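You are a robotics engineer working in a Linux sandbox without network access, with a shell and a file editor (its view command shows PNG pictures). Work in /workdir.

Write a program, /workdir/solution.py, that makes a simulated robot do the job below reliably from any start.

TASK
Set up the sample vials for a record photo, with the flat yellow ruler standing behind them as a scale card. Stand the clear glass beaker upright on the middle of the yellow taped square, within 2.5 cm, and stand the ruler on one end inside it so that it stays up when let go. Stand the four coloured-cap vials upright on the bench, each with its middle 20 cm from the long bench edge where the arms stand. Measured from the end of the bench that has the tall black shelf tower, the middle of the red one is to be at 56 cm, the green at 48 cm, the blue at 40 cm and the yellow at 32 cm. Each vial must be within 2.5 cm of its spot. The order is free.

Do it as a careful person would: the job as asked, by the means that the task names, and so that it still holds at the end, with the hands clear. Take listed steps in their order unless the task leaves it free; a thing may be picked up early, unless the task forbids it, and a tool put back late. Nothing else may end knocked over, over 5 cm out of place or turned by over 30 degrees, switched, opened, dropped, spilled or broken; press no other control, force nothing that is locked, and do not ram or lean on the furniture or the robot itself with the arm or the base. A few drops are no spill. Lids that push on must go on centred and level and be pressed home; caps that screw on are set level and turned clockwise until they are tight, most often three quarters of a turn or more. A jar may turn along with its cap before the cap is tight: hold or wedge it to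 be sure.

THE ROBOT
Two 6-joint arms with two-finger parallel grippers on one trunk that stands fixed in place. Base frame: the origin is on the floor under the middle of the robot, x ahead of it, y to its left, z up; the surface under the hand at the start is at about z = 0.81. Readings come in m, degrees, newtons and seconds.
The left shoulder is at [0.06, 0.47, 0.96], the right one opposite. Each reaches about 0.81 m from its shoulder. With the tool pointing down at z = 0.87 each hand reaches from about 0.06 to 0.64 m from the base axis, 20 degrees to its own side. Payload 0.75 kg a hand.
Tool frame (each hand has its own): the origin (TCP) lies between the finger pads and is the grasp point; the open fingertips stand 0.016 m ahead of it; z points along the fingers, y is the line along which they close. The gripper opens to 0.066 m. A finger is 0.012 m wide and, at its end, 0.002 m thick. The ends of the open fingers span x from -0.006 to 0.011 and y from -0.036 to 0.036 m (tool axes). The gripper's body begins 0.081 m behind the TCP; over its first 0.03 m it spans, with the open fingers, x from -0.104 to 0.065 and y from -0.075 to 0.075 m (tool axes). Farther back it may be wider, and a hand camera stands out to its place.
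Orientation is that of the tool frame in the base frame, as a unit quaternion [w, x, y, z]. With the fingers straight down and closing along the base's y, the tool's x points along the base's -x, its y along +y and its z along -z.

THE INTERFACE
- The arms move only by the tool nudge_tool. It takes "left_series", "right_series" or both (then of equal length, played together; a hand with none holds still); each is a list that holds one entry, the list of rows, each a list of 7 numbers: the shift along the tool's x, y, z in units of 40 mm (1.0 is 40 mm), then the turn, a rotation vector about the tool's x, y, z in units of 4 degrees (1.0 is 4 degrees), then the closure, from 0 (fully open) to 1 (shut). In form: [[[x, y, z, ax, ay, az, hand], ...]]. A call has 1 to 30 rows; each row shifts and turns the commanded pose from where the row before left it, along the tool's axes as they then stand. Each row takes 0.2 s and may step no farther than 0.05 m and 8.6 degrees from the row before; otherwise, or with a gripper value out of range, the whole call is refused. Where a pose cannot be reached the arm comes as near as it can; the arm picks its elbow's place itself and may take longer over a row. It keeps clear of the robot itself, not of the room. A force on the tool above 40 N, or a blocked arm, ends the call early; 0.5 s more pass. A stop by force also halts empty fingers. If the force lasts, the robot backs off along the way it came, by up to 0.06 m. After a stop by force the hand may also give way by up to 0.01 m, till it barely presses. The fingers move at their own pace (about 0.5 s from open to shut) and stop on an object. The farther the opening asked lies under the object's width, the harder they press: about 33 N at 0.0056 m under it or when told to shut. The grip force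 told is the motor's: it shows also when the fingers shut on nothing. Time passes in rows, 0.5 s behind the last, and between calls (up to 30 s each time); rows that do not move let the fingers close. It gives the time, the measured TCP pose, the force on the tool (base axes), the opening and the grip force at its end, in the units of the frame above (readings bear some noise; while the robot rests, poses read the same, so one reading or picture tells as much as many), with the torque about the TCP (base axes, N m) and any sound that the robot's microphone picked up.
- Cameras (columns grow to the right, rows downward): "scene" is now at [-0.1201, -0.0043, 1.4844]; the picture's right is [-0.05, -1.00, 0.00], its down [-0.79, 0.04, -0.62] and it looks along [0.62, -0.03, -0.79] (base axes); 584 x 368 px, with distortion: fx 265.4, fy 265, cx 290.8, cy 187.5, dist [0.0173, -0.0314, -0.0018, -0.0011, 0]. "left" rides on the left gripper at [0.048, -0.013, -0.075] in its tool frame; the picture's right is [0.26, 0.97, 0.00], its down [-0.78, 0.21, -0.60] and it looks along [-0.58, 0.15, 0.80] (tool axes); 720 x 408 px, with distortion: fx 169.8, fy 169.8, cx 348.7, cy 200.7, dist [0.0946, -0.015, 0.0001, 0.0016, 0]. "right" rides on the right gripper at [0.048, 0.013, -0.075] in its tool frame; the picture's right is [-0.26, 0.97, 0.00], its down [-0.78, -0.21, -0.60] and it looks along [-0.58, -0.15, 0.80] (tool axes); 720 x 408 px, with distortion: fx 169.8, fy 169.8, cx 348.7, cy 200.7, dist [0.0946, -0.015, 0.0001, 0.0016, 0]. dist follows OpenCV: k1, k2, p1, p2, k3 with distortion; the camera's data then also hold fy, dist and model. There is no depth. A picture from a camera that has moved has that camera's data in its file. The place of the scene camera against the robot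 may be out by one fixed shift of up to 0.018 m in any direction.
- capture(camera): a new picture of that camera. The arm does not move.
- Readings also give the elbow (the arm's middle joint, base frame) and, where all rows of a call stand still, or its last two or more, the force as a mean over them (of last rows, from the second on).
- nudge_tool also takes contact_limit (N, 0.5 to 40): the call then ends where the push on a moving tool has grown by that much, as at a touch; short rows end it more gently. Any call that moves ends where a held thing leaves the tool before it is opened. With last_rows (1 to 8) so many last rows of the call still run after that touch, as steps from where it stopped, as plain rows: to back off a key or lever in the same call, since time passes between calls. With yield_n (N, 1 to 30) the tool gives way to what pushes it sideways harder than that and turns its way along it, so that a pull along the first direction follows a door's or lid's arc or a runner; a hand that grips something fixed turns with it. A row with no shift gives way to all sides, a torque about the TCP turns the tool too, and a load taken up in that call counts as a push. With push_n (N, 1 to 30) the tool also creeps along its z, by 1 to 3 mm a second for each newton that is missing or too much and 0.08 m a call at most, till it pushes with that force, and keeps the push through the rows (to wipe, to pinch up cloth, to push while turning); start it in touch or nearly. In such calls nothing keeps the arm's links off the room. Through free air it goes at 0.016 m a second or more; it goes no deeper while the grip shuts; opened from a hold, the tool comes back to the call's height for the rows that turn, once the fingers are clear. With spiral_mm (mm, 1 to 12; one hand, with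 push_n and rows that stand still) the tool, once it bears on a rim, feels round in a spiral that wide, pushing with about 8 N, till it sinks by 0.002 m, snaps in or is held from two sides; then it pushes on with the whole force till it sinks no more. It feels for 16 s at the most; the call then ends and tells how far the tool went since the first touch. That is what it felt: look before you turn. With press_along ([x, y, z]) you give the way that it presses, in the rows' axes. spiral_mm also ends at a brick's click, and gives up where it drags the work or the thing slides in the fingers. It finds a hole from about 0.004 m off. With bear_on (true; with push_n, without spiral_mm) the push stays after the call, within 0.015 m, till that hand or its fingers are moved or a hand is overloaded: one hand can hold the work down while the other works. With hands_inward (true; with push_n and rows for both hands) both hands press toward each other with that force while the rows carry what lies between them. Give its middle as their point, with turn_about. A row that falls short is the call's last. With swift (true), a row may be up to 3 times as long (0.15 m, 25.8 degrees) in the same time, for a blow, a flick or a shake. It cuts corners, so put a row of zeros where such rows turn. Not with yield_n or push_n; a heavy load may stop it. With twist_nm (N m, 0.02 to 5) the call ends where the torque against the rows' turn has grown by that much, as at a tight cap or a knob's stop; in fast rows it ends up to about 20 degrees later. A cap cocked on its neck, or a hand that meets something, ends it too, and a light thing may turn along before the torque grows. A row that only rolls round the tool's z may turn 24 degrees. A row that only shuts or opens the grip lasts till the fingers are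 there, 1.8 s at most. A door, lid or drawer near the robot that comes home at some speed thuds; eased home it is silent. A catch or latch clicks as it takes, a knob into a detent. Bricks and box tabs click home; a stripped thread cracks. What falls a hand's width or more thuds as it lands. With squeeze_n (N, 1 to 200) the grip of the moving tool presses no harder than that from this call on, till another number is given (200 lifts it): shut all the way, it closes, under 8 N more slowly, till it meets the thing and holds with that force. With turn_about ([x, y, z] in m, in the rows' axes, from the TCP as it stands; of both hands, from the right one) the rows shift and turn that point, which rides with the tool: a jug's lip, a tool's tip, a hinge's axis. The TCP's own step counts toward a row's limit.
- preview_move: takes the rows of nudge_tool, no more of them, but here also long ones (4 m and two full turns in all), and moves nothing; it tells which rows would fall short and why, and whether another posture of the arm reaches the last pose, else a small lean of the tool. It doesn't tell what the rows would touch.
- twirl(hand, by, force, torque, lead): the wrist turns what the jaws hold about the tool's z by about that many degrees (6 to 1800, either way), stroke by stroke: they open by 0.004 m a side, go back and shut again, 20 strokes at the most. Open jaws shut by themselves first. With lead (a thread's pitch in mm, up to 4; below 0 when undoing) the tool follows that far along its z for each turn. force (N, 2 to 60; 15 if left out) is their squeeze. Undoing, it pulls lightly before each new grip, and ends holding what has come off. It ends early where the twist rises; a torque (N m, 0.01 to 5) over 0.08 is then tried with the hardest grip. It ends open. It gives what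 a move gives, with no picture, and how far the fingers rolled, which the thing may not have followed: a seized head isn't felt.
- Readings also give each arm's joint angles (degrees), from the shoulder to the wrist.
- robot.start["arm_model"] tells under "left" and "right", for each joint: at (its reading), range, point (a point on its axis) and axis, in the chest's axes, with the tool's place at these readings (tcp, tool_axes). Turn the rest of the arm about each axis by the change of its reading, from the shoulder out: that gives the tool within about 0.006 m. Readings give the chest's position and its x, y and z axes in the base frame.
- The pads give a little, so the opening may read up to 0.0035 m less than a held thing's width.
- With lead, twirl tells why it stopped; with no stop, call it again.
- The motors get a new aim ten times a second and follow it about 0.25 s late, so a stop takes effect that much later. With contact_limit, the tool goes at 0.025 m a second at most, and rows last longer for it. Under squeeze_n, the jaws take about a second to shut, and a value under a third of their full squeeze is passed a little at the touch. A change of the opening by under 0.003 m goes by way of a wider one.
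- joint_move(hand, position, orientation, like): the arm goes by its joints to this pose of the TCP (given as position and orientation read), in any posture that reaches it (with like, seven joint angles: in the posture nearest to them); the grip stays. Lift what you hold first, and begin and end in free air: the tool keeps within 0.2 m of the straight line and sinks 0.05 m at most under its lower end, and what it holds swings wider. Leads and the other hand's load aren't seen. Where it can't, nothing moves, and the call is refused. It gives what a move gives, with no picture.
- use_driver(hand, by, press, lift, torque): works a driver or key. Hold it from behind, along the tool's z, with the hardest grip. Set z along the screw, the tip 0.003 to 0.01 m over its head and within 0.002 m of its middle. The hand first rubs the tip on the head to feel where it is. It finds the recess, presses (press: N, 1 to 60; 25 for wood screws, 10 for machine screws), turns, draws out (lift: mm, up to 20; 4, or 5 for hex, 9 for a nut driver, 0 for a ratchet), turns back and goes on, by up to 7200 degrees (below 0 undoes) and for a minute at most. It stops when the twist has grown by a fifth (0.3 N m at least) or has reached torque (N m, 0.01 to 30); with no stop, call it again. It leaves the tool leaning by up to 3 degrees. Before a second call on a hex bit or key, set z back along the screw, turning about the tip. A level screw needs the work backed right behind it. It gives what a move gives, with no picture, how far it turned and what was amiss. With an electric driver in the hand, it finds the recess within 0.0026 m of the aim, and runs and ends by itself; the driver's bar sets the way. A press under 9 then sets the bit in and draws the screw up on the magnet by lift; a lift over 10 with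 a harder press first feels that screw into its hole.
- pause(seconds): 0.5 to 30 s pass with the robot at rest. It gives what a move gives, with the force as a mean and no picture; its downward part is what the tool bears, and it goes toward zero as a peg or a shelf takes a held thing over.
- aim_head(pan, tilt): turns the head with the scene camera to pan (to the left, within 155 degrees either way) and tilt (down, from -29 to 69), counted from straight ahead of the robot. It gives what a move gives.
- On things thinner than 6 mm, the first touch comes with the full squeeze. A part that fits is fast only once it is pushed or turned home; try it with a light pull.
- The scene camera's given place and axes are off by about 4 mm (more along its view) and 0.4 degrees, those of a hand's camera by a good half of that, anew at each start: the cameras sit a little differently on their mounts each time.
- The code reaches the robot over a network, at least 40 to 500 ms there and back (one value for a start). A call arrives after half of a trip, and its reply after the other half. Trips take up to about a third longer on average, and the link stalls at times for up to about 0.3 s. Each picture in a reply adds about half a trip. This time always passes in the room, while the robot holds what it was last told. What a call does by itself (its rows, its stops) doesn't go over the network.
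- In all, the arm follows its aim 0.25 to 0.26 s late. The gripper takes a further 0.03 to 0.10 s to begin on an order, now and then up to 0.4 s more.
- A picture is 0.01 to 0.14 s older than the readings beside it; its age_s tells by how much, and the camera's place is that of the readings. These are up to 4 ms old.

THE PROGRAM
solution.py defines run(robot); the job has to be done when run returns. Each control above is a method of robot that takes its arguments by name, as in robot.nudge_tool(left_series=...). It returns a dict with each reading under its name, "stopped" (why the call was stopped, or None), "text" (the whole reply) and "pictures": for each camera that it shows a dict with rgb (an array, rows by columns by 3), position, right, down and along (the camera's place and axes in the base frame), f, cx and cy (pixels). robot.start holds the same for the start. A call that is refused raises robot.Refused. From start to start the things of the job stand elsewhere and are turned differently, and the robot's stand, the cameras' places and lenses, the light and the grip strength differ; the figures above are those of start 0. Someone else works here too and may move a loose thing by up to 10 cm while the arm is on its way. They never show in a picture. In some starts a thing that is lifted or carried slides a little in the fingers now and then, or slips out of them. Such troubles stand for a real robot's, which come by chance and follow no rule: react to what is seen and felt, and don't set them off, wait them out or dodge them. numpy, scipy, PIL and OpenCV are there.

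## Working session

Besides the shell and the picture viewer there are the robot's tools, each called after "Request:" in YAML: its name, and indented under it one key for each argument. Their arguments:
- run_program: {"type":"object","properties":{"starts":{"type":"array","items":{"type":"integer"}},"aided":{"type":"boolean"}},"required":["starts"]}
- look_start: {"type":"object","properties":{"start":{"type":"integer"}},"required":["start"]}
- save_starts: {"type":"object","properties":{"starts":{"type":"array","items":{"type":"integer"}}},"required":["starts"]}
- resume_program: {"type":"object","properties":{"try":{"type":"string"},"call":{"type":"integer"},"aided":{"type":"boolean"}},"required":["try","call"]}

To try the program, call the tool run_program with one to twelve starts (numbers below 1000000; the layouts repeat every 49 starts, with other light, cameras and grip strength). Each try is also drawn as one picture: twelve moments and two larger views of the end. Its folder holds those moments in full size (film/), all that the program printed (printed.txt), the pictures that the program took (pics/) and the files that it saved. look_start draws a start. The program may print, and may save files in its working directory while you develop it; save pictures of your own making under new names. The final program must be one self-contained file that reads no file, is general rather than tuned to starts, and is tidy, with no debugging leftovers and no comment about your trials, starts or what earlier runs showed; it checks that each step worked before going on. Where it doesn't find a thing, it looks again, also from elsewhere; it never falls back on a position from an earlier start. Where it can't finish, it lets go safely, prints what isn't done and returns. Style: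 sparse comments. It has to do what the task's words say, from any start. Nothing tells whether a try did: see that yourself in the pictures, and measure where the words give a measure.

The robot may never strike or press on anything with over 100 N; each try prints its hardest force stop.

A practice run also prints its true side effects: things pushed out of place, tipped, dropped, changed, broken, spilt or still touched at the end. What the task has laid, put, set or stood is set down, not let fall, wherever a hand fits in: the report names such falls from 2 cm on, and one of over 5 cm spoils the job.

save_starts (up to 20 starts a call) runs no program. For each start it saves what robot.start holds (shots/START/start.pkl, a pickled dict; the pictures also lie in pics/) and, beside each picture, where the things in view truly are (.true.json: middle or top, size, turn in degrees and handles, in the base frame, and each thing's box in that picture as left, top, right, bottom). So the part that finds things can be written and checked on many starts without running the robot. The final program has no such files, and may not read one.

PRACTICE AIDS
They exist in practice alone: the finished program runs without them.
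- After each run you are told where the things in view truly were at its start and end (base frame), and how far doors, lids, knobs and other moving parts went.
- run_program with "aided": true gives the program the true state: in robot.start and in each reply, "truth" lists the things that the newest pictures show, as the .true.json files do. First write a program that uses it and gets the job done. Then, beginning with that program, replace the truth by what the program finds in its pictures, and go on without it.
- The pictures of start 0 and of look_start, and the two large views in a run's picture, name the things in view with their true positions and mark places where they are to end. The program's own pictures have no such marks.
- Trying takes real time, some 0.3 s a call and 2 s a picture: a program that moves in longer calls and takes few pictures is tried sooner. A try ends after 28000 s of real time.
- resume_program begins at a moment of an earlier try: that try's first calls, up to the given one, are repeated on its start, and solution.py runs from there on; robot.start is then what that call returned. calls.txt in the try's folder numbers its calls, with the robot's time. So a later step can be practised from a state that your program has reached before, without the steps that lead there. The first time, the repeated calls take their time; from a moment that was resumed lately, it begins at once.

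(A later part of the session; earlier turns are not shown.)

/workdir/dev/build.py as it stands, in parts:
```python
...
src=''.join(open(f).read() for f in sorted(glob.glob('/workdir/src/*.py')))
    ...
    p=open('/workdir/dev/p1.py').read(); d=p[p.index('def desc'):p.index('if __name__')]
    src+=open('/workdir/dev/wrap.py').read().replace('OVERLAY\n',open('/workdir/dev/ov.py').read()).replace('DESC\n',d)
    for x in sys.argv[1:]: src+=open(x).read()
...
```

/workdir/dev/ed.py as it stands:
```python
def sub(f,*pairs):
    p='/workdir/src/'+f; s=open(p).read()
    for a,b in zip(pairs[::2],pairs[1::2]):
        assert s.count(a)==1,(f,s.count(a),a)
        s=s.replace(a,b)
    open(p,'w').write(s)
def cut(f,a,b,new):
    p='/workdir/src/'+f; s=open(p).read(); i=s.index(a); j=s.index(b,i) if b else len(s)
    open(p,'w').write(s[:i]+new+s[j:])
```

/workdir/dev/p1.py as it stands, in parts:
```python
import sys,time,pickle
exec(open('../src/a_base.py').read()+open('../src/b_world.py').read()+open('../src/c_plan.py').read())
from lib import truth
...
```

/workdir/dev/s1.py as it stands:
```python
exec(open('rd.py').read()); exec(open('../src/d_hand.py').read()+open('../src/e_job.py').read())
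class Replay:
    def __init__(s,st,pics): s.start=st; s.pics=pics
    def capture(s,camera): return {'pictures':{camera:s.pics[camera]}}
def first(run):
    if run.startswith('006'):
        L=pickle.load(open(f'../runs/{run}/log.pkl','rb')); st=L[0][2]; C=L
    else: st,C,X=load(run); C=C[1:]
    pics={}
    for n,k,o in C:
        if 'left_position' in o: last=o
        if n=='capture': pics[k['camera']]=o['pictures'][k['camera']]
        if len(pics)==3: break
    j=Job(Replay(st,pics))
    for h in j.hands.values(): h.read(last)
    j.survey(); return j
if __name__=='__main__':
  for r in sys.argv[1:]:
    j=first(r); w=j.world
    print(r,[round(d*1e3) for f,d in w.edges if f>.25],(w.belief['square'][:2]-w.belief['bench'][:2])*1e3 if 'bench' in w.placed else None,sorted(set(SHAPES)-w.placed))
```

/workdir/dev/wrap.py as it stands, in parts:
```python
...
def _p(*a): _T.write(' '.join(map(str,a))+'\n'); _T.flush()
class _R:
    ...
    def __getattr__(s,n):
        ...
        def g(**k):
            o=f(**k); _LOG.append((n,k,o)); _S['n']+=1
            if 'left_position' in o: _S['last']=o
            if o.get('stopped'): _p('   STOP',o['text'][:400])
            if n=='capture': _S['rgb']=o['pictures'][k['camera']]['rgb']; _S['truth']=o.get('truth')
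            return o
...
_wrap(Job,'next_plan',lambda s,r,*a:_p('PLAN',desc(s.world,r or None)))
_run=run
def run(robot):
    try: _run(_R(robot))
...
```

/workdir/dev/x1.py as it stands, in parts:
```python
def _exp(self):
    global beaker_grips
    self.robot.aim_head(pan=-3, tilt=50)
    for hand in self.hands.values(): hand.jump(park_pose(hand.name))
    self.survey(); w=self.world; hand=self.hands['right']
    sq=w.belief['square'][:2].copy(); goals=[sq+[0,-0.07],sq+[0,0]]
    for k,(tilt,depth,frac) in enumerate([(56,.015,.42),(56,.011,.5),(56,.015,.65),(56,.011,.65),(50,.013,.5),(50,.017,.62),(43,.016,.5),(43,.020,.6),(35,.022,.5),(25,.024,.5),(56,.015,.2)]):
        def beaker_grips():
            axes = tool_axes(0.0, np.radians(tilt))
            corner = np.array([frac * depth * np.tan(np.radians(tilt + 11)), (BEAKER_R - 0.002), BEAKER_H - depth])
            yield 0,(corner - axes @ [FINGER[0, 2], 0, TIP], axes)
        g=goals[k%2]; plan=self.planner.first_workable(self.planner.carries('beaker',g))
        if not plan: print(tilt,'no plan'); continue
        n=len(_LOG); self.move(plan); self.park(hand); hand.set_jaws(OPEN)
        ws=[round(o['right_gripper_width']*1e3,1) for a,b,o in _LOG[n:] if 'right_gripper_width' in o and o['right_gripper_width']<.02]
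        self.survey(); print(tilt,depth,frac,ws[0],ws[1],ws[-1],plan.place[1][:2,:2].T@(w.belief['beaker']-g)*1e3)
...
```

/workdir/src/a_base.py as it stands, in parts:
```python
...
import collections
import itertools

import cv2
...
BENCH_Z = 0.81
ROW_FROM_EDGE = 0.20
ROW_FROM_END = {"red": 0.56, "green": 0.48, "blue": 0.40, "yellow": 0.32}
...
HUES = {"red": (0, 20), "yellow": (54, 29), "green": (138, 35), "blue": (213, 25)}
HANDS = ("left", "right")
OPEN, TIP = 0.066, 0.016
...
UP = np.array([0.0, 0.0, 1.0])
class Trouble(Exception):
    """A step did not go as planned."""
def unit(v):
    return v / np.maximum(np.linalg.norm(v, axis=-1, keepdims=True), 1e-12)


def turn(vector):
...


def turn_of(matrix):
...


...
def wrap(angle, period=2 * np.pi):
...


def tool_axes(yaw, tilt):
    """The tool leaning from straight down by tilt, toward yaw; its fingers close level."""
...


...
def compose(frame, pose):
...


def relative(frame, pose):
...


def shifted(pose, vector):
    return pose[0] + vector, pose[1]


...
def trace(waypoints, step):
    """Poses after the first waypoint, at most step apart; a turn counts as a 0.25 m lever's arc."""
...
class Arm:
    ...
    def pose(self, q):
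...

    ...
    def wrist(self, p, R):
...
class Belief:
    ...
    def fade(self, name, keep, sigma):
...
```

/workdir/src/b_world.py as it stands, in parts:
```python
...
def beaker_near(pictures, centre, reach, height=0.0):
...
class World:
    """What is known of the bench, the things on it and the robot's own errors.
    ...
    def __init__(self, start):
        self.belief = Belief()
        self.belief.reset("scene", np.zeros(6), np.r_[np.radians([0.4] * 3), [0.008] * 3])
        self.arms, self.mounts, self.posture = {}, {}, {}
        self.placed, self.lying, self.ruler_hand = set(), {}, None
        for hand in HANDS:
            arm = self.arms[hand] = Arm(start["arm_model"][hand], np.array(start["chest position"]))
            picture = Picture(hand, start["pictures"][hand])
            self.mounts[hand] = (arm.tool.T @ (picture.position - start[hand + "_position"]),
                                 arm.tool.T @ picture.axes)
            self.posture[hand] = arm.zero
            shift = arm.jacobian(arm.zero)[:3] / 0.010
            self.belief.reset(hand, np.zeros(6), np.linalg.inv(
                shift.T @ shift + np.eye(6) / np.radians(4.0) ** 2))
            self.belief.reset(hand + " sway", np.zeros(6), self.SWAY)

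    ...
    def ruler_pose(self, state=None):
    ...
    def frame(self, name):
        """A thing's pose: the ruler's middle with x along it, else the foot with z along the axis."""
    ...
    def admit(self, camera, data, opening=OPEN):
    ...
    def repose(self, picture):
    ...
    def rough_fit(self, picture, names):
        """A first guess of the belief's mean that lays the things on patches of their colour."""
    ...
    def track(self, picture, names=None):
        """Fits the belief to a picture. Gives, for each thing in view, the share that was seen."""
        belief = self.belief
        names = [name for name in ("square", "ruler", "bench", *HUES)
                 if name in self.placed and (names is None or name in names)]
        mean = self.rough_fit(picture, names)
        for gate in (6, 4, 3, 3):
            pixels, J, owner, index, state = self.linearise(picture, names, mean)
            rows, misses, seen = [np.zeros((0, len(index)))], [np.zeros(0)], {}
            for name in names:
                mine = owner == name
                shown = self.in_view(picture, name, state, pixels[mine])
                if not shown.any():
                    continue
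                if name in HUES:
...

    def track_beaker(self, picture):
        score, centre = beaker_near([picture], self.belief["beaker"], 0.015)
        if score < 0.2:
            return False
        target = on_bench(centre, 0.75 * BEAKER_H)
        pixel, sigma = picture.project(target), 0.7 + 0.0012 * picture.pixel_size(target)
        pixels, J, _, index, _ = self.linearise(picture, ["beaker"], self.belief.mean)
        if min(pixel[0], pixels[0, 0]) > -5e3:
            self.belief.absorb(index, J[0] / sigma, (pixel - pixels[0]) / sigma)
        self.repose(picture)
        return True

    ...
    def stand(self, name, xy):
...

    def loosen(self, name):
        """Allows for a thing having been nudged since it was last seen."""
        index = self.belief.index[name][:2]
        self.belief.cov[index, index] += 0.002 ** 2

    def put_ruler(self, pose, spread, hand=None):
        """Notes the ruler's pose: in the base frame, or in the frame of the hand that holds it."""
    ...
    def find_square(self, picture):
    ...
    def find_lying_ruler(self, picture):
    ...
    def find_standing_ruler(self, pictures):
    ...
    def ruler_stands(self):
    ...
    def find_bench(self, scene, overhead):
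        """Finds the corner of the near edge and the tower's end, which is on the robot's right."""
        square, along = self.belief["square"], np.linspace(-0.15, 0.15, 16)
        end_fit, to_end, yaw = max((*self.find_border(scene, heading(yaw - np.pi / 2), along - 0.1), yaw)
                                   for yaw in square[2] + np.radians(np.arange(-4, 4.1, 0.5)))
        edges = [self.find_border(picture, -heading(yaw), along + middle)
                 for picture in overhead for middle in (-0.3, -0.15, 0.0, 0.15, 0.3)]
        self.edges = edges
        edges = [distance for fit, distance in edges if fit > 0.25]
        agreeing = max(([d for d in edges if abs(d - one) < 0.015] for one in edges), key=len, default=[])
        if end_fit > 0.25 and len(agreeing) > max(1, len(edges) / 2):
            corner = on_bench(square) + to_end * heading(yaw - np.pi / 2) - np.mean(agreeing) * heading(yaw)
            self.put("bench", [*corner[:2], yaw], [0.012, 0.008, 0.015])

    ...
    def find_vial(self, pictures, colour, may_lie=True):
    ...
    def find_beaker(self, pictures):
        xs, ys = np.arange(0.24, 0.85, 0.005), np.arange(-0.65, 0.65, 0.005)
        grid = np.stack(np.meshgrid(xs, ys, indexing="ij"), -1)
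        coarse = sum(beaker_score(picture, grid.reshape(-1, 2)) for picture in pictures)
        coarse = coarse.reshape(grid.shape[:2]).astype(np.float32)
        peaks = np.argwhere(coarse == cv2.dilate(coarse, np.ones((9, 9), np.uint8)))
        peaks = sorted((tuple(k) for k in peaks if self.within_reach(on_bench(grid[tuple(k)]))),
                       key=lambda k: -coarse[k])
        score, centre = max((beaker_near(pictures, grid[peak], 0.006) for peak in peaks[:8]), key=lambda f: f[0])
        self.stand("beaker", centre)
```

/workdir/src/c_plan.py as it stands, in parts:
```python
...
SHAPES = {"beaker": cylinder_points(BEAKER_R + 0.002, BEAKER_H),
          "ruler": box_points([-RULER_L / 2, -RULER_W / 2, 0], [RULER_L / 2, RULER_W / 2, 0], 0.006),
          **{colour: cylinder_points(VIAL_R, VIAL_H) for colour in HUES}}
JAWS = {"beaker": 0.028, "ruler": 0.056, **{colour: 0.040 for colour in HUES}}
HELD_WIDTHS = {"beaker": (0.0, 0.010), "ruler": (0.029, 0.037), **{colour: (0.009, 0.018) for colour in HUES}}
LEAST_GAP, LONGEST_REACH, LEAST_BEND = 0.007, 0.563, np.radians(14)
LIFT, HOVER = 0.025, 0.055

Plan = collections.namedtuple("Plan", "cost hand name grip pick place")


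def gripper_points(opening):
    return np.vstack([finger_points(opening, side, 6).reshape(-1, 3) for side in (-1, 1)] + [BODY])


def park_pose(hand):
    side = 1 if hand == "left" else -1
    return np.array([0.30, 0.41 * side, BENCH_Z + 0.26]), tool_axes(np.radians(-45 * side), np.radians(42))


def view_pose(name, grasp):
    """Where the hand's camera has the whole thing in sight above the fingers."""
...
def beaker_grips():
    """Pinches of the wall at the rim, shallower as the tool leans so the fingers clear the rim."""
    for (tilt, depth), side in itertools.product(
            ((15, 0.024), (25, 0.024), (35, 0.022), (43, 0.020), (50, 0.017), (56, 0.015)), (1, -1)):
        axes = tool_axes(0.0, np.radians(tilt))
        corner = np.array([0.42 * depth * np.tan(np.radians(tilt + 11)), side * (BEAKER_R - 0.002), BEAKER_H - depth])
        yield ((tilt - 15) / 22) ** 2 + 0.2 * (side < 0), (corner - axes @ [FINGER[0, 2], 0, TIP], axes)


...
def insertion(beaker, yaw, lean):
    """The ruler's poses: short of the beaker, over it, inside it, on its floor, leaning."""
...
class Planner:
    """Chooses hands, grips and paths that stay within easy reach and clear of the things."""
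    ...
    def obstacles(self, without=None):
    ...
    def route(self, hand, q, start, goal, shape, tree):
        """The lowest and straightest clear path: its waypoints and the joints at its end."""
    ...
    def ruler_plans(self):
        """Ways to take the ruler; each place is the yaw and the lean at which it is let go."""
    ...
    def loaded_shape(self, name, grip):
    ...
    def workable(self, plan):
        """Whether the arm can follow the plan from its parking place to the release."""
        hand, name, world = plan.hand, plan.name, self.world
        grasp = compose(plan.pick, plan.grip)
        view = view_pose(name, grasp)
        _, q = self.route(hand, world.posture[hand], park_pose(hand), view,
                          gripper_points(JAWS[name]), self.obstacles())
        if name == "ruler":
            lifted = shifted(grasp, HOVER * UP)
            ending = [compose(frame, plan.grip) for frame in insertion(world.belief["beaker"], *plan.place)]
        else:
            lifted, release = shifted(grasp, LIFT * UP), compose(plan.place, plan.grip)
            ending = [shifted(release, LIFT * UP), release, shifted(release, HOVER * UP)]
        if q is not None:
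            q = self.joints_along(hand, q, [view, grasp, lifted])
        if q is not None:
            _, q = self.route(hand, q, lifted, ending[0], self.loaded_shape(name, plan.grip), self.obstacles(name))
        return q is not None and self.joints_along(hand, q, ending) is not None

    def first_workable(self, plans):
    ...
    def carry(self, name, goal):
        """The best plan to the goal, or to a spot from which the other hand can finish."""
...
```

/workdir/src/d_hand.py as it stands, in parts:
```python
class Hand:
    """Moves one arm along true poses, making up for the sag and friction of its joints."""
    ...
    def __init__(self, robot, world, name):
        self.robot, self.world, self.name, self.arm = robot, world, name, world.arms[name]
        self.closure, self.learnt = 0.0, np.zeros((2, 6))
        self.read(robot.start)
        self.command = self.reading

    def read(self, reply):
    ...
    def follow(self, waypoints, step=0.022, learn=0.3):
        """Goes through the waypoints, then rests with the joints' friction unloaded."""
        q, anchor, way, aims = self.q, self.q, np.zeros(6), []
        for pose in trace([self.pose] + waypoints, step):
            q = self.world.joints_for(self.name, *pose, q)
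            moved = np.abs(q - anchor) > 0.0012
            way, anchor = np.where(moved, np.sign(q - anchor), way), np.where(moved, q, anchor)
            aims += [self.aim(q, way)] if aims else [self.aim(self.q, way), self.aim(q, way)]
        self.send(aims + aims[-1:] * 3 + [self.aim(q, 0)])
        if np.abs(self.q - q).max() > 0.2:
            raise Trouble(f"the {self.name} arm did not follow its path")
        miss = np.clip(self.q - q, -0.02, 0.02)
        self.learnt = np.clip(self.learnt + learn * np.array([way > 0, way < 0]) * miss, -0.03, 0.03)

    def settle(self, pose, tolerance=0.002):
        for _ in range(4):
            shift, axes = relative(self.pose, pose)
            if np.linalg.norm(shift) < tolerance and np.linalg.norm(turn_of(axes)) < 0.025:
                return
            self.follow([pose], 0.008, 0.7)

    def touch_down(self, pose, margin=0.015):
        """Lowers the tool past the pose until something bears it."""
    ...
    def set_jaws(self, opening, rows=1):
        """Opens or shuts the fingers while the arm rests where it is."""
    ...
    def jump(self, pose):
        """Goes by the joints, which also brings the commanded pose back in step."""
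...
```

View /workdir/view/a.png

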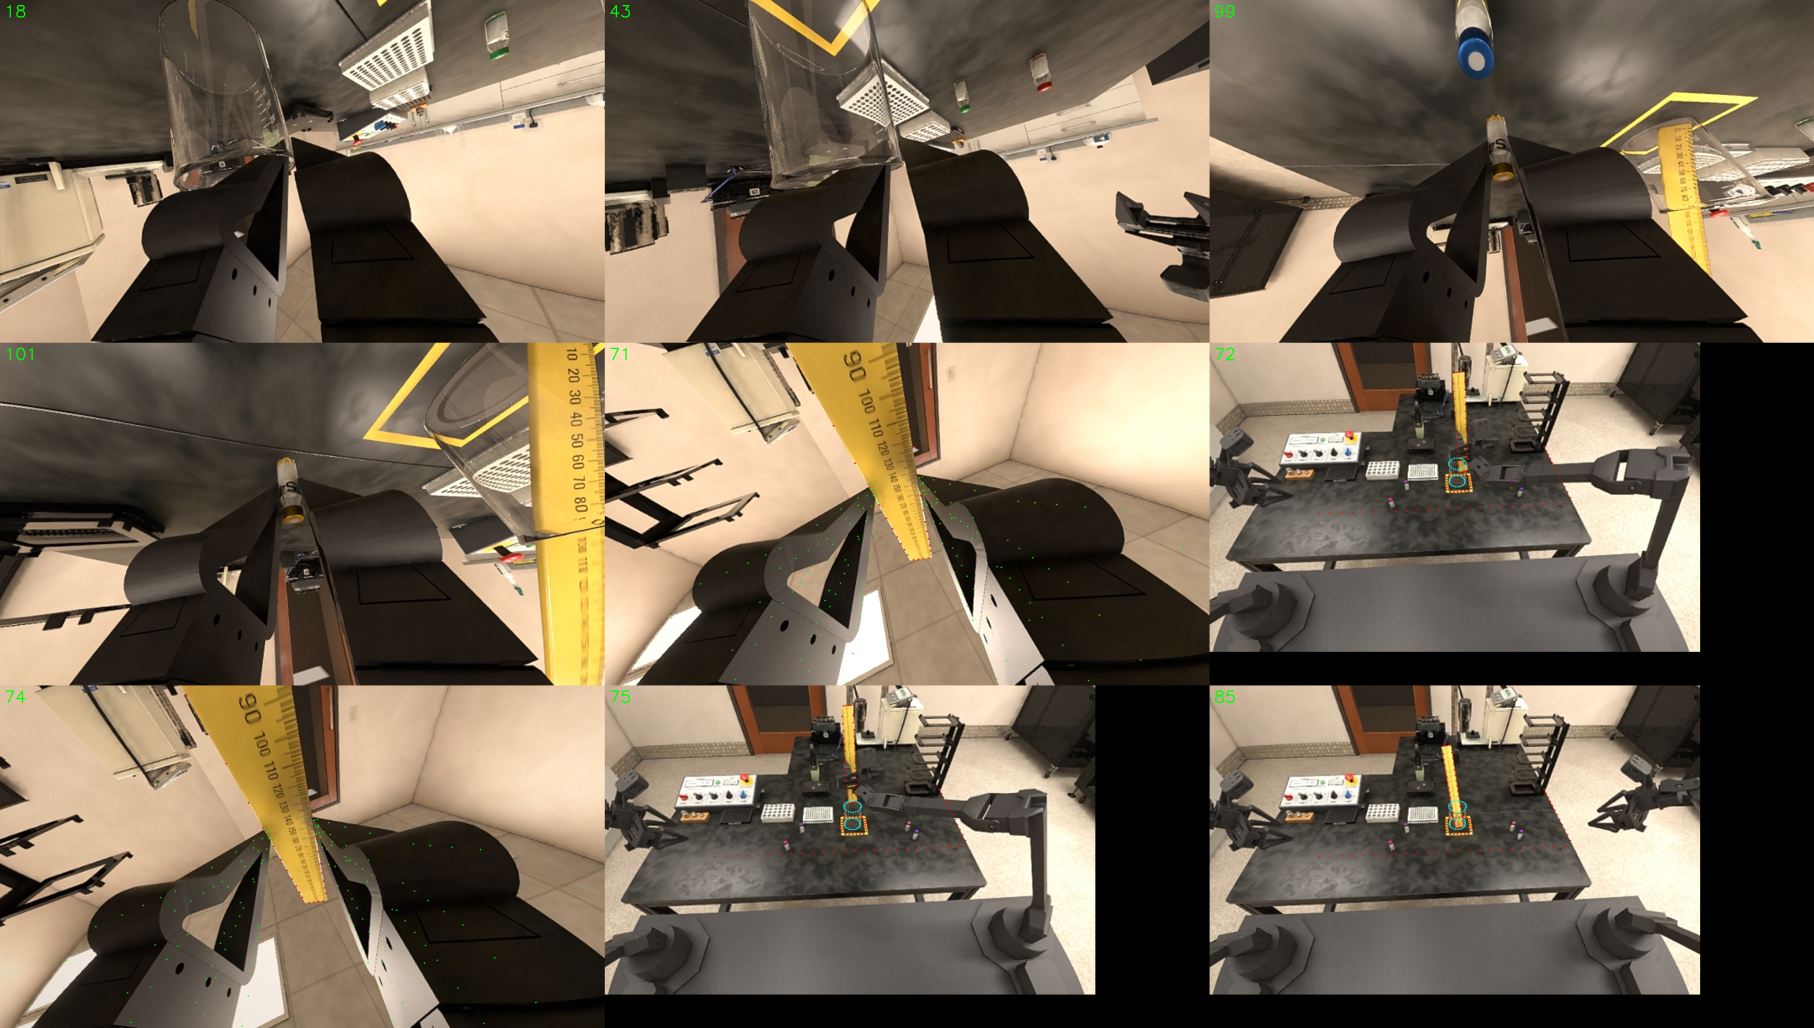

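```bash
cd /workdir/dev; cat > /tmp/e.py <<'E'
from ed import *
sub('b_world.py','        self.edges = edges\n','',
"self.placed, self.lying, self.ruler_hand = set(), {}, None","self.placed, self.lying, self.ruler_hand = set(), {}, None\n        self.false_beakers = []",
"""        mean = self.rough_fit(picture, names)
""","""        if not names:
            return {}
        mean = self.rough_fit(picture, names)
""",
"""    def track_beaker(self, picture):
        score, centre = beaker_near([picture], self.belief["beaker"], 0.015)
        if score < 0.2:
            return False
""","""    def track_beaker(self, picture, least):
        score, centre = beaker_near([picture], self.belief["beaker"], 0.015)
        if score < least:
            self.false_beakers.append(self.belief["beaker"])
            return False
""",
"""        score, centre = max((beaker_near(pictures, grid[peak], 0.006) for peak in peaks[:8]), key=lambda f: f[0])
        self.stand("beaker", centre)""",
"""        doubt = lambda centre: 0.1 * sum(np.linalg.norm(centre - spot) < 0.02 for spot in self.false_beakers)
        score, centre = max((beaker_near(pictures, grid[peak], 0.006) for peak in peaks[:8]),
                            key=lambda found: found[0] - doubt(found[1]))
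        if score - doubt(centre) > 0.3:
            self.stand("beaker", centre)
        else:
            self.placed.discard("beaker")""",
"""        index = self.belief.index[name][:2]
        self.belief.cov[index, index] += 0.002 ** 2
""","""        index = self.belief.index[name][:len(spread)]
        self.belief.cov[index, index] += np.square(spread)
""",
'def loosen(self, name):','def loosen(self, name, spread=(0.002, 0.002)):')
sub('c_plan.py','"beaker": (0.0, 0.010)','"beaker": (0.0015, 0.013)',
'''def park_pose(hand):
    side = 1 if hand == "left" else -1
    return np.array([0.30, 0.41 * side, BENCH_Z + 0.26]), tool_axes(np.radians(-45 * side), np.radians(42))
''','''def lookout_pose(hand, lookout=LOOKOUTS[0]):
    side = 1 if hand == "left" else -1
    return (np.array([lookout.x, lookout.y * side, BENCH_Z + 0.26]),
            tool_axes(np.radians(-lookout.yaw * side), np.radians(lookout.tilt)))
''','park_pose(hand), view','lookout_pose(hand), view',
'''Plan = collections.namedtuple("Plan", "cost hand name grip pick place")
''','''Plan = collections.namedtuple("Plan", "cost hand name grip pick place")
Lookout = collections.namedtuple("Lookout", "pan x y yaw tilt")
LOOKOUTS = [Lookout(-3, 0.30, 0.41, 45, 42), Lookout(-15, 0.33, 0.27, 10, 25),
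            Lookout(12, 0.42, 0.46, 70, 30), Lookout(-28, 0.32, 0.45, 15, 15)]
''',
"((15, 0.024), (25, 0.024), (35, 0.022), (43, 0.020), (50, 0.017), (56, 0.015))","((15, 0.023), (25, 0.021), (35, 0.018), (43, 0.016), (50, 0.014), (56, 0.012))")
sub('d_hand.py',"self.closure, self.learnt = 0.0, np.zeros((2, 6))","self.closure, self.learnt, self.trail = 0.0, np.zeros((2, 6)), []",
"""        for pose in trace([self.pose] + waypoints, step):
""","""        for pose in trace([self.pose] + waypoints, step):
            self.trail.append(pose)
""",
'''    def settle(''','''    def retrace(self):
        """Goes back along the trail, to the last pose that lies clear above its beginning."""
        misses = [np.linalg.norm(p - self.pose[0]) + 0.25 * np.linalg.norm(turn_of(R @ self.pose[1].T))
                  for p, R in self.trail]
        way_back = self.trail[:np.argmin(misses)][::-1]
        self.follow([pose for pose in way_back if np.linalg.norm(pose[0] - self.trail[0][0]) > 0.012])

    def holds(self, name):
        return self.closure > 0.99 and HELD_WIDTHS[name][0] <= self.opening <= HELD_WIDTHS[name][1]

    def settle(''')
E
python3 /tmp/e.py
cat > ../src/e_job.py <<'E'


class Job:
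    ORDER = ("beaker", "ruler", "blue", "yellow", "green", "red")
    MOST_MOVES, MOST_FAILURES = 30, 6

    def __init__(self, robot):
        self.robot, self.world = robot, World(robot.start)
        self.planner = Planner(self.world)
        self.hands = {name: Hand(robot, self.world, name) for name in HANDS}
        self.failures = collections.Counter()
        self.mishaps = (Trouble, robot.Refused)

    def look(self, camera):
        data = self.robot.capture(camera=camera)["pictures"][camera]
        return self.world.admit(camera, data, OPEN if camera == "scene" else self.hands[camera].opening)

    def survey(self):
        """Finds everything anew, with both hands out of the way."""
        world = self.world
        scene = self.look("scene")
        if "square" not in world.placed:
            world.find_square(scene)
        if "ruler" not in world.placed:
            world.find_lying_ruler(scene)
        for colour in set(HUES) - world.placed:
            world.find_vial([scene], colour)
        world.track(scene)
        views = [scene]
        for hand in reversed(HANDS):
            views.append(self.look(hand))
            world.track(views[-1])
        if "square" in world.placed and "bench" not in world.placed:
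            world.find_bench(scene, views[1:])
            for view in views:
                world.track(view)
        for view in views:
            world.repose(view)
        for colour in HUES:
            world.find_vial(views, colour)
        world.find_beaker(views)
        if not world.find_standing_ruler(views):
            world.find_lying_ruler(scene)
        for view in views:
            world.track(view, ["ruler"])

    def turn_head(self, pan):
        self.robot.aim_head(pan=pan, tilt=50)
        self.world.belief.fade("scene", 0.9, World.SCENE)

    def survey_from(self, lookout):
        self.turn_head(lookout.pan)
        for hand in self.hands.values():
            with contextlib.suppress(*self.mishaps):
                self.travel(hand, lookout_pose(hand.name, lookout), gripper_points(OPEN), step=0.03)
        self.survey()
        self.turn_head(LOOKOUTS[0].pan)
        for hand in self.hands.values():
            self.park(hand)

    def goal(self, name):
        if name == "beaker":
            return self.world.belief["square"][:2]
        bench = self.world.belief["bench"]
        return bench[:2] + (turn(UP * bench[2]) @ [ROW_FROM_EDGE, ROW_FROM_END[name], 0])[:2]

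    def is_done(self, name, tolerance=0.013):
        world = self.world
        if not {name, "square", "bench"} <= world.placed:
            return False
        if name == "ruler":
            return world.ruler_stands()
        if name == "beaker" and self.is_done("ruler"):
            tolerance = max(tolerance, 0.021)
        return world.lying.get(name) is None and np.linalg.norm(world.belief[name][:2] - self.goal(name)) < tolerance

    def travel(self, hand, goal, shape, without=None, step=0.022):
        waypoints, _ = self.planner.route(hand.name, hand.q, hand.pose, goal, shape, self.planner.obstacles(without))
        if waypoints is None:
            raise Trouble(f"the {hand.name} hand has no clear way")
        hand.follow(waypoints[1:], step)

    def park(self, hand):
        goal = lookout_pose(hand.name)
        try:
            self.travel(hand, goal, gripper_points(hand.opening), step=0.03)
        except self.mishaps:
            back = -0.06 * unit(hand.arm.wrist(*hand.pose) * [1, 1, 0])
            with contextlib.suppress(*self.mishaps):
                hand.follow([shifted(hand.pose, back + max(goal[0][2] - hand.pose[0][2], 0) * UP)], 0.012)
        hand.jump(goal)
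        hand.set_jaws(OPEN)

    def confirm(self, hand, name, whole=False):
        """Looks through the hand's camera; the thing has to be where it is believed to be."""
        world, picture = self.world, self.look(hand.name)
        world.loosen(name)
        seen = world.track(picture)
        if not (world.track_beaker(picture, 0.36 if whole else 0.2) if name == "beaker" else seen.get(name, 0) > 0.5):
            raise Trouble("it is not where it was")

    def take(self, hand, plan):
        """Closes in on the thing by sight and grips it. Gives the tool's pose in the thing's frame."""
        name, world = plan.name, self.world
        stance = relative(world.frame(name), plan.pick)

        def grasp():
            return compose(compose(world.frame(name), stance), plan.grip)

        self.travel(hand, view_pose(name, grasp()), gripper_points(OPEN), step=0.03)
        self.confirm(hand, name, whole=True)
        hand.set_jaws(JAWS[name])
        hand.follow([shifted(grasp(), HOVER * UP)], 0.015)
        self.confirm(hand, name)
        hand.settle(shifted(grasp(), 0.045 * UP), 0.004)
        if name == "ruler":
            hand.follow([shifted(grasp(), 0.012 * UP)], 0.008)
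            self.confirm(hand, name)
            hand.settle(shifted(grasp(), 0.010 * UP))
            hand.touch_down(grasp())
        else:
            hand.follow([grasp()], 0.008)
            self.confirm(hand, name)
            hand.settle(grasp())
        grip = relative(compose(world.frame(name), stance), hand.pose)
        hand.trail = [hand.pose]
        hand.set_jaws(0.0, 6)
        self.check_hold(hand, name)
        return grip

    @staticmethod
    def check_hold(hand, name):
        if not hand.holds(name):
            raise Trouble(f"the {hand.name} hand has no proper hold of it")

    def move(self, hand, plan):
        """Takes a vial or the beaker and stands it on the plan's place."""
        name, world = plan.name, self.world
        self.take(hand, plan)
        world.placed.discard(name)
        hand.follow([shifted(hand.pose, LIFT * UP)], 0.008)
        self.check_hold(hand, name)
        self.look(hand.name)
        release = compose(plan.place, plan.grip)
        self.travel(hand, shifted(release, LIFT * UP), self.planner.loaded_shape(name, plan.grip), name, 0.015)
        self.check_hold(hand, name)
        world.track(self.look(hand.name))
        hand.settle(shifted(release, 0.015 * UP), 0.003)
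        hand.touch_down(release)
        world.stand(name, plan.place[0])

    def stand_ruler(self, hand, plan):
        world = self.world
        grip = self.take(hand, plan)
        world.put_ruler(relative(grip, (np.zeros(3), np.eye(3))), [0.006, 0.001, 0.001, 0.01, 0.05, 0.03], hand.name)
        hand.follow([shifted(hand.pose, HOVER * UP)], 0.008)
        self.check_hold(hand, "ruler")
        held = lambda: relative(world.ruler_pose(), hand.pose)
        stages = lambda: [compose(frame, held()) for frame in insertion(world.belief["beaker"], *plan.place)]
        self.travel(hand, stages()[0], self.planner.loaded_shape("ruler", grip), "ruler", 0.018)
        for stage in (0, 1):
            for camera in (hand.name, "scene"):
                if world.track(self.look(camera)).get("ruler", 0) < 0.3:
                    raise Trouble("it is not in the hand as it was")
            hand.follow(stages()[1:2], 0.012)
        hand.settle(stages()[1], 0.003)
        hand.follow(stages()[2:3], 0.008)
        hand.touch_down(stages()[3])
        hand.follow([shifted(stages()[4], (hand.pose[0][2] - stages()[3][0][2]) * UP)], 0.006, 0.0)
        world.put_ruler(world.ruler_pose(), [0.01] * 3 + [0.1] * 3)

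    def attempt(self, plan):
        """Carries out a plan. If it goes wrong, what is still held goes back where it was."""
        hand, name, world = self.hands[plan.hand], plan.name, self.world
        try:
            (self.stand_ruler if name == "ruler" else self.move)(hand, plan)
        except self.mishaps as trouble:
            print(f"{name}: {trouble}")
            self.failures[name] += 1
            world.placed.discard(name)
            if hand.holds(name):
                with contextlib.suppress(*self.mishaps):
                    hand.retrace()
                    hand.touch_down(hand.trail[0], 0.03)
        world.ruler_hand = None
        with contextlib.suppress(*self.mishaps):
            hand.set_jaws(max(JAWS[name], hand.opening), 5)
            hand.follow([shifted(hand.pose, -0.06 * hand.pose[1][:, 2] if name == "ruler" else HOVER * UP)], 0.008)
        self.park(hand)

    def next_plan(self):
        if not {"square", "bench"} <= self.world.placed:
            return None
        for name in sorted(self.ORDER, key=lambda name: self.failures[name] // 2):
            if name not in self.world.placed or self.is_done(name) or self.failures[name] >= self.MOST_FAILURES:
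                continue
            if name != "ruler":
                plan = self.planner.carry(name, self.goal(name))
            else:
                plan = self.is_done("beaker") and self.planner.first_workable(self.planner.ruler_plans())
            if plan:
                return plan
        return None

    def find_work(self):
        """The next plan, after looking from elsewhere too while something is missing or undone."""
        self.survey()
        plan = self.next_plan()
        for lookout in LOOKOUTS[1:]:
            if plan or all(map(self.is_done, self.ORDER)):
                break
            self.survey_from(lookout)
            plan = self.next_plan()
        return plan

    def run(self):
        try:
            self.turn_head(LOOKOUTS[0].pan)
            for hand in self.hands.values():
                hand.jump(lookout_pose(hand.name))
            plan = self.find_work()
            for _ in range(self.MOST_MOVES):
                if plan is None:
                    break
                self.attempt(plan)
                plan = self.find_work()
        except self.mishaps as trouble:
            print(f"giving up: {trouble}")
        undone = [name if name in SHAPES.keys() - HUES else name + " vial"
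                  for name in self.ORDER if not self.is_done(name, 0.021)]
        print("not in place: " + ", ".join(undone) if undone else "everything is in place")


def run(robot):
    Job(robot).run()
E
cat > /tmp/e.py <<'E'
from ed import *
sub('a_base.py','import itertools\n','import contextlib\nimport itertools\n')
sub('b_world.py','''    SWAY = ''','''    SCENE = np.r_[np.radians([0.4] * 3), [0.008] * 3]
    SWAY = ''','np.zeros(6), np.r_[np.radians([0.4] * 3), [0.008] * 3])','np.zeros(6), self.SCENE)')
E
python3 /tmp/e.py; sed -i 's/park_pose/lookout_pose/g' p1.py x1.py
python3 - <<'E'
p='/workdir/dev/wrap.py'; s=open(p).read()
s=s.replace("""            if n=='capture': _S['rgb']""","""            if n=='capture' and o.get('truth'): _p('      T',' '.join(f"{t['name'][-5:]}{(np.array(t['centre'])*1e3).round().astype(int)}t{t.get('tilt')}" for t in o['truth'] if 'centre' in t and t['name'] in('sample vial','lab beaker','ruler') and (t.get('tilt') or t['foot_top_z'][0]>.8125)))
            if n=='capture': _S['rgb']""")
s=s.replace("_run=run\n","_print=print\ndef print(*a): _p('PRINT',*a); _print(*a)\n_run=run\n")
open(p,'w').write(s)
E
python3 build.py; grep -n "def desc" -A6 ../solution.py | head -3
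```

```text
1463:def desc(w,p):
1464-    if p is None: return 'NONE'
1465-    g=compose(p.pick,p.grip); a=w.arms[p.hand]; t=np.degrees(np.arccos(-g[1][2,2])); yaw=lambda g:np.degrees(wrap(np.arctan2(-g[1][0,1],g[1][1,1])-a.azimuth(g[0])))Traceback (most recent call last):
  File "/tmp/e.py", line 1, in <module>
    from ed import *
ModuleNotFoundError: No module named 'ed'
Traceback (most recent call last):
  File "/tmp/e.py", line 1, in <module>
    from ed import *
ModuleNotFoundError: No module named 'ed'
```

Request:
run_program:
  starts: [2,5,11,0]
  aided: true

```text
start 2: the program ran to its end; ended at 0 s after 0 calls; force stops 0; side effects: none; picture: runs/010_start2/film.png
truly, at the start (base frame, m): sample vial middle [0.354, 0.255, 0.833], turned 163.0 degrees; black bench top [0.588, 0.215, 0.81], turned -90.0 degrees; sample vial middle [0.446, 0.254, 0.833], turned -156.0 degrees; lab beaker middle [0.506, -0.064, 0.857], turned 179.0 degrees; yellow taped square top [0.542, 0.04, 0.81], turned -90.0 degrees; ruler middle [0.301, 0.104, 0.811], turned -90.0 degrees; sample vial middle [0.335, -0.216, 0.833], turned 83.0 degrees; sample vial middle [0.424, -0.209, 0.833], turned -143.0 degrees; microplate lid middle [0.542, 0.153, 0.823], turned -90.0 degrees; microplate middle [0.542, 0.153, 0.817], turned -90.0 degrees; vial rack middle [0.555, 0.323, 0.824], turned -90.0 degrees
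truly, at the end (base frame, m): sample vial middle [0.354, 0.255, 0.833], turned 163.0 degrees; black bench top [0.588, 0.215, 0.81], turned -90.0 degrees; sample vial middle [0.446, 0.254, 0.833], turned -156.0 degrees; lab beaker middle [0.506, -0.064, 0.857], turned 179.0 degrees; yellow taped square top [0.542, 0.04, 0.81], turned -90.0 degrees; ruler middle [0.301, 0.104, 0.811], turned -90.0 degrees; sample vial middle [0.335, -0.216, 0.833], turned 83.0 degrees; sample vial middle [0.424, -0.209, 0.833], turned -143.0 degrees; microplate lid middle [0.542, 0.153, 0.823], turned -90.0 degrees; microplate middle [0.542, 0.153, 0.817], turned -90.0 degrees; vial rack middle [0.555, 0.323, 0.824], turned -90.0 degrees
CRASH y", line 1474, in run
    try: _run(_R(robot))
         ~~~~^^^^^^^^^^^
  File "solution.py", line 1405, in run
    Job(robot).run()
    ~~~~~~~~~~~~~~^^
  File "solution.py", line 1388, in run
    self.turn_head(LOOKOUTS[0].pan)
                   ^^^^^^^^
NameError: name 'LOOKOUTS' is not defined

start 5: the program ran to its end; ended at 0 s after 0 calls; force stops 0; side effects: none; picture: runs/010_start5/film.png
truly, at the start (base frame, m): sample vial middle [0.399, 0.301, 0.833], turned -89.0 degrees; black bench top [0.588, 0.265, 0.81], turned -90.0 degrees; sample vial middle [0.483, 0.277, 0.833], turned -168.0 degrees; lab beaker middle [0.579, -0.147, 0.857], turned -131.0 degrees; yellow taped square top [0.542, 0.09, 0.81], turned -90.0 degrees; ruler middle [0.33, 0.094, 0.811], turned 85.0 degrees; sample vial middle [0.396, -0.155, 0.833], turned -166.0 degrees; sample vial middle [0.458, -0.157, 0.833], turned -140.0 degrees; microplate lid middle [0.588, 0.24, 0.823], turned -90.0 degrees
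truly, at the end (base frame, m): sample vial middle [0.399, 0.301, 0.833], turned -89.0 degrees; black bench top [0.588, 0.265, 0.81], turned -90.0 degrees; sample vial middle [0.483, 0.277, 0.833], turned -168.0 degrees; lab beaker middle [0.579, -0.147, 0.857], turned -131.0 degrees; yellow taped square top [0.542, 0.09, 0.81], turned -90.0 degrees; ruler middle [0.33, 0.094, 0.811], turned 85.0 degrees; sample vial middle [0.396, -0.155, 0.833], turned -166.0 degrees; sample vial middle [0.458, -0.157, 0.833], turned -140.0 degrees; microplate lid middle [0.588, 0.24, 0.823], turned -90.0 degrees
CRASH y", line 1474, in run
    try: _run(_R(robot))
         ~~~~^^^^^^^^^^^
  File "solution.py", line 1405, in run
    Job(robot).run()
    ~~~~~~~~~~~~~~^^
  File "solution.py", line 1388, in run
    self.turn_head(LOOKOUTS[0].pan)
                   ^^^^^^^^
NameError: name 'LOOKOUTS' is not defined

start 11: the program ran to its end; ended at 0 s after 0 calls; force stops 0; side effects: none; picture: runs/010_start11/film.png
truly, at the start (base frame, m): sample vial middle [0.427, 0.046, 0.833], turned 111.0 degrees; black bench top [0.588, 0.015, 0.81], turned -90.0 degrees; sample vial middle [0.496, 0.038, 0.833], turned 172.0 degrees; lab beaker middle [0.707, -0.234, 0.857], turned 55.0 degrees; yellow taped square top [0.542, -0.16, 0.81], turned -90.0 degrees; ruler middle [0.336, -0.241, 0.811], turned -85.0 degrees; sample vial middle [0.404, -0.378, 0.833], turned 61.0 degrees; sample vial middle [0.486, -0.378, 0.833], turned 44.0 degrees
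truly, at the end (base frame, m): sample vial middle [0.427, 0.046, 0.833], turned 111.0 degrees; black bench top [0.588, 0.015, 0.81], turned -90.0 degrees; sample vial middle [0.496, 0.038, 0.833], turned 172.0 degrees; lab beaker middle [0.707, -0.234, 0.857], turned 55.0 degrees; yellow taped square top [0.542, -0.16, 0.81], turned -90.0 degrees; ruler middle [0.336, -0.241, 0.811], turned -85.0 degrees; sample vial middle [0.404, -0.378, 0.833], turned 61.0 degrees; sample vial middle [0.486, -0.378, 0.833], turned 44.0 degrees
CRASH y", line 1474, in run
    try: _run(_R(robot))
         ~~~~^^^^^^^^^^^
  File "solution.py", line 1405, in run
    Job(robot).run()
    ~~~~~~~~~~~~~~^^
  File "solution.py", line 1388, in run
    self.turn_head(LOOKOUTS[0].pan)
                   ^^^^^^^^
NameError: name 'LOOKOUTS' is not defined

start 0: the program ran to its end; ended at 0 s after 0 calls; force stops 0; side effects: none; picture: runs/010_start0/film.png
truly, at the start (base frame, m): sample vial middle [0.427, 0.199, 0.833], turned -168.0 degrees; black bench top [0.588, 0.115, 0.81], turned -90.0 degrees; sample vial middle [0.516, 0.15, 0.833], turned -90.0 degrees; lab beaker middle [0.651, -0.142, 0.857], turned 162.0 degrees; yellow taped square top [0.542, -0.06, 0.81], turned -90.0 degrees; ruler middle [0.388, -0.049, 0.811], turned 92.0 degrees; sample vial middle [0.455, -0.294, 0.833], turned 142.0 degrees; sample vial middle [0.501, -0.275, 0.833], turned -61.0 degrees; microplate lid middle [0.608, 0.09, 0.823], turned -90.0 degrees; microplate middle [0.608, 0.09, 0.817], turned -90.0 degrees
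truly, at the end (base frame, m): sample vial middle [0.427, 0.199, 0.833], turned -168.0 degrees; black bench top [0.588, 0.115, 0.81], turned -90.0 degrees; sample vial middle [0.516, 0.15, 0.833], turned -90.0 degrees; lab beaker middle [0.651, -0.142, 0.857], turned 162.0 degrees; yellow taped square top [0.542, -0.06, 0.81], turned -90.0 degrees; ruler middle [0.388, -0.049, 0.811], turned 92.0 degrees; sample vial middle [0.455, -0.294, 0.833], turned 142.0 degrees; sample vial middle [0.501, -0.275, 0.833], turned -61.0 degrees; microplate lid middle [0.608, 0.09, 0.823], turned -90.0 degrees; microplate middle [0.608, 0.09, 0.817], turned -90.0 degrees
CRASH y", line 1474, in run
    try: _run(_R(robot))
         ~~~~^^^^^^^^^^^
  File "solution.py", line 1405, in run
    Job(robot).run()
    ~~~~~~~~~~~~~~^^
  File "solution.py", line 1388, in run
    self.turn_head(LOOKOUTS[0].pan)
                   ^^^^^^^^
NameError: name 'LOOKOUTS' is not defined
```

```bash
cd /workdir/dev; python3 - <<'E'
from ed import *
sub('b_world.py','        self.edges = edges\n','',
"self.placed, self.lying, self.ruler_hand = set(), {}, None","self.placed, self.lying, self.ruler_hand = set(), {}, None\n        self.false_beakers = []",
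"""        mean = self.rough_fit(picture, names)
""","""        if not names:
            return {}
        mean = self.rough_fit(picture, names)
""",
"""    def track_beaker(self, picture):
        score, centre = beaker_near([picture], self.belief["beaker"], 0.015)
        if score < 0.2:
            return False
""","""    def track_beaker(self, picture, least):
        score, centre = beaker_near([picture], self.belief["beaker"], 0.015)
        if score < least:
            self.false_beakers.append(self.belief["beaker"])
            return False
""",
"""        score, centre = max((beaker_near(pictures, grid[peak], 0.006) for peak in peaks[:8]), key=lambda f: f[0])
        self.stand("beaker", centre)""",
"""        doubt = lambda centre: 0.1 * sum(np.linalg.norm(centre - spot) < 0.02 for spot in self.false_beakers)
        score, centre = max((beaker_near(pictures, grid[peak], 0.006) for peak in peaks[:8]),
                            key=lambda found: found[0] - doubt(found[1]))
        if score - doubt(centre) > 0.3:
            self.stand("beaker", centre)
        else:
            self.placed.discard("beaker")""",
"""        index = self.belief.index[name][:2]
        self.belief.cov[index, index] += 0.002 ** 2
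""","""        index = self.belief.index[name][:len(spread)]
        self.belief.cov[index, index] += np.square(spread)
""",
'def loosen(self, name):','def loosen(self, name, spread=(0.002, 0.002)):')
sub('c_plan.py','"beaker": (0.0, 0.010)','"beaker": (0.0015, 0.013)',
'''def park_pose(hand):
    side = 1 if hand == "left" else -1
    return np.array([0.30, 0.41 * side, BENCH_Z + 0.26]), tool_axes(np.radians(-45 * side), np.radians(42))
''','''def lookout_pose(hand, lookout=LOOKOUTS[0]):
    side = 1 if hand == "left" else -1
    return (np.array([lookout.x, lookout.y * side, BENCH_Z + 0.26]),
            tool_axes(np.radians(-lookout.yaw * side), np.radians(lookout.tilt)))
''','park_pose(hand), view','lookout_pose(hand), view',
'''Plan = collections.namedtuple("Plan", "cost hand name grip pick place")
''','''Plan = collections.namedtuple("Plan", "cost hand name grip pick place")
Lookout = collections.namedtuple("Lookout", "pan x y yaw tilt")
LOOKOUTS = [Lookout(-3, 0.30, 0.41, 45, 42), Lookout(-15, 0.33, 0.27, 10, 25),
            Lookout(12, 0.42, 0.46, 70, 30), Lookout(-28, 0.32, 0.45, 15, 15)]
''',
"((15, 0.024), (25, 0.024), (35, 0.022), (43, 0.020), (50, 0.017), (56, 0.015))","((15, 0.023), (25, 0.021), (35, 0.018), (43, 0.016), (50, 0.014), (56, 0.012))")
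sub('d_hand.py',"self.closure, self.learnt = 0.0, np.zeros((2, 6))","self.closure, self.learnt, self.trail = 0.0, np.zeros((2, 6)), []",
"""        for pose in trace([self.pose] + waypoints, step):
""","""        for pose in trace([self.pose] + waypoints, step):
            self.trail.append(pose)
""",
'''    def settle(''','''    def retrace(self):
        """Goes back along the trail, to the last pose that lies clear above its beginning."""
        misses = [np.linalg.norm(p - self.pose[0]) + 0.25 * np.linalg.norm(turn_of(R @ self.pose[1].T))
                  for p, R in self.trail]
        way_back = self.trail[:np.argmin(misses)][::-1]
        self.follow([pose for pose in way_back if np.linalg.norm(pose[0] - self.trail[0][0]) > 0.012])

    def holds(self, name):
        return self.closure > 0.99 and HELD_WIDTHS[name][0] <= self.opening <= HELD_WIDTHS[name][1]

    def settle(''')
sub('a_base.py','import itertools\n','import contextlib\nimport itertools\n')
sub('b_world.py','''    SWAY = ''','''    SCENE = np.r_[np.radians([0.4] * 3), [0.008] * 3]
    SWAY = ''','np.zeros(6), np.r_[np.radians([0.4] * 3), [0.008] * 3])','np.zeros(6), self.SCENE)')
E
cat >> build.py <<'E'
import dis,builtins,types
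ns={}; code=compile(''.join(open(f).read() for f in sorted(glob.glob('/workdir/src/*.py'))),'s','exec'); exec(code,ns)
def walk(c):
    for i in dis.get_instructions(c):
        if i.opname=='LOAD_GLOBAL' and i.argval not in ns and not hasattr(builtins,i.argval): print('UNDEFINED',i.argval,c.co_name)
    for k in c.co_consts:
        if isinstance(k,types.CodeType): walk(k)
walk(code); print('built',src.count('\n'),'lines')
E
python3 build.py; sed -i 's/\[round(d\*1e3) for f,d in w.edges if f>.25\],//; s/def __init__(s,st,pics): s.start=st/Refused=KeyError\n    def __init__(s,st,pics): s.start=st/' s1.py; python3 s1.py 008 006_start16
```

```text
built 1501 lines
008 [305.3 436.4] []
006_start16 [311.7 431.6] []
```

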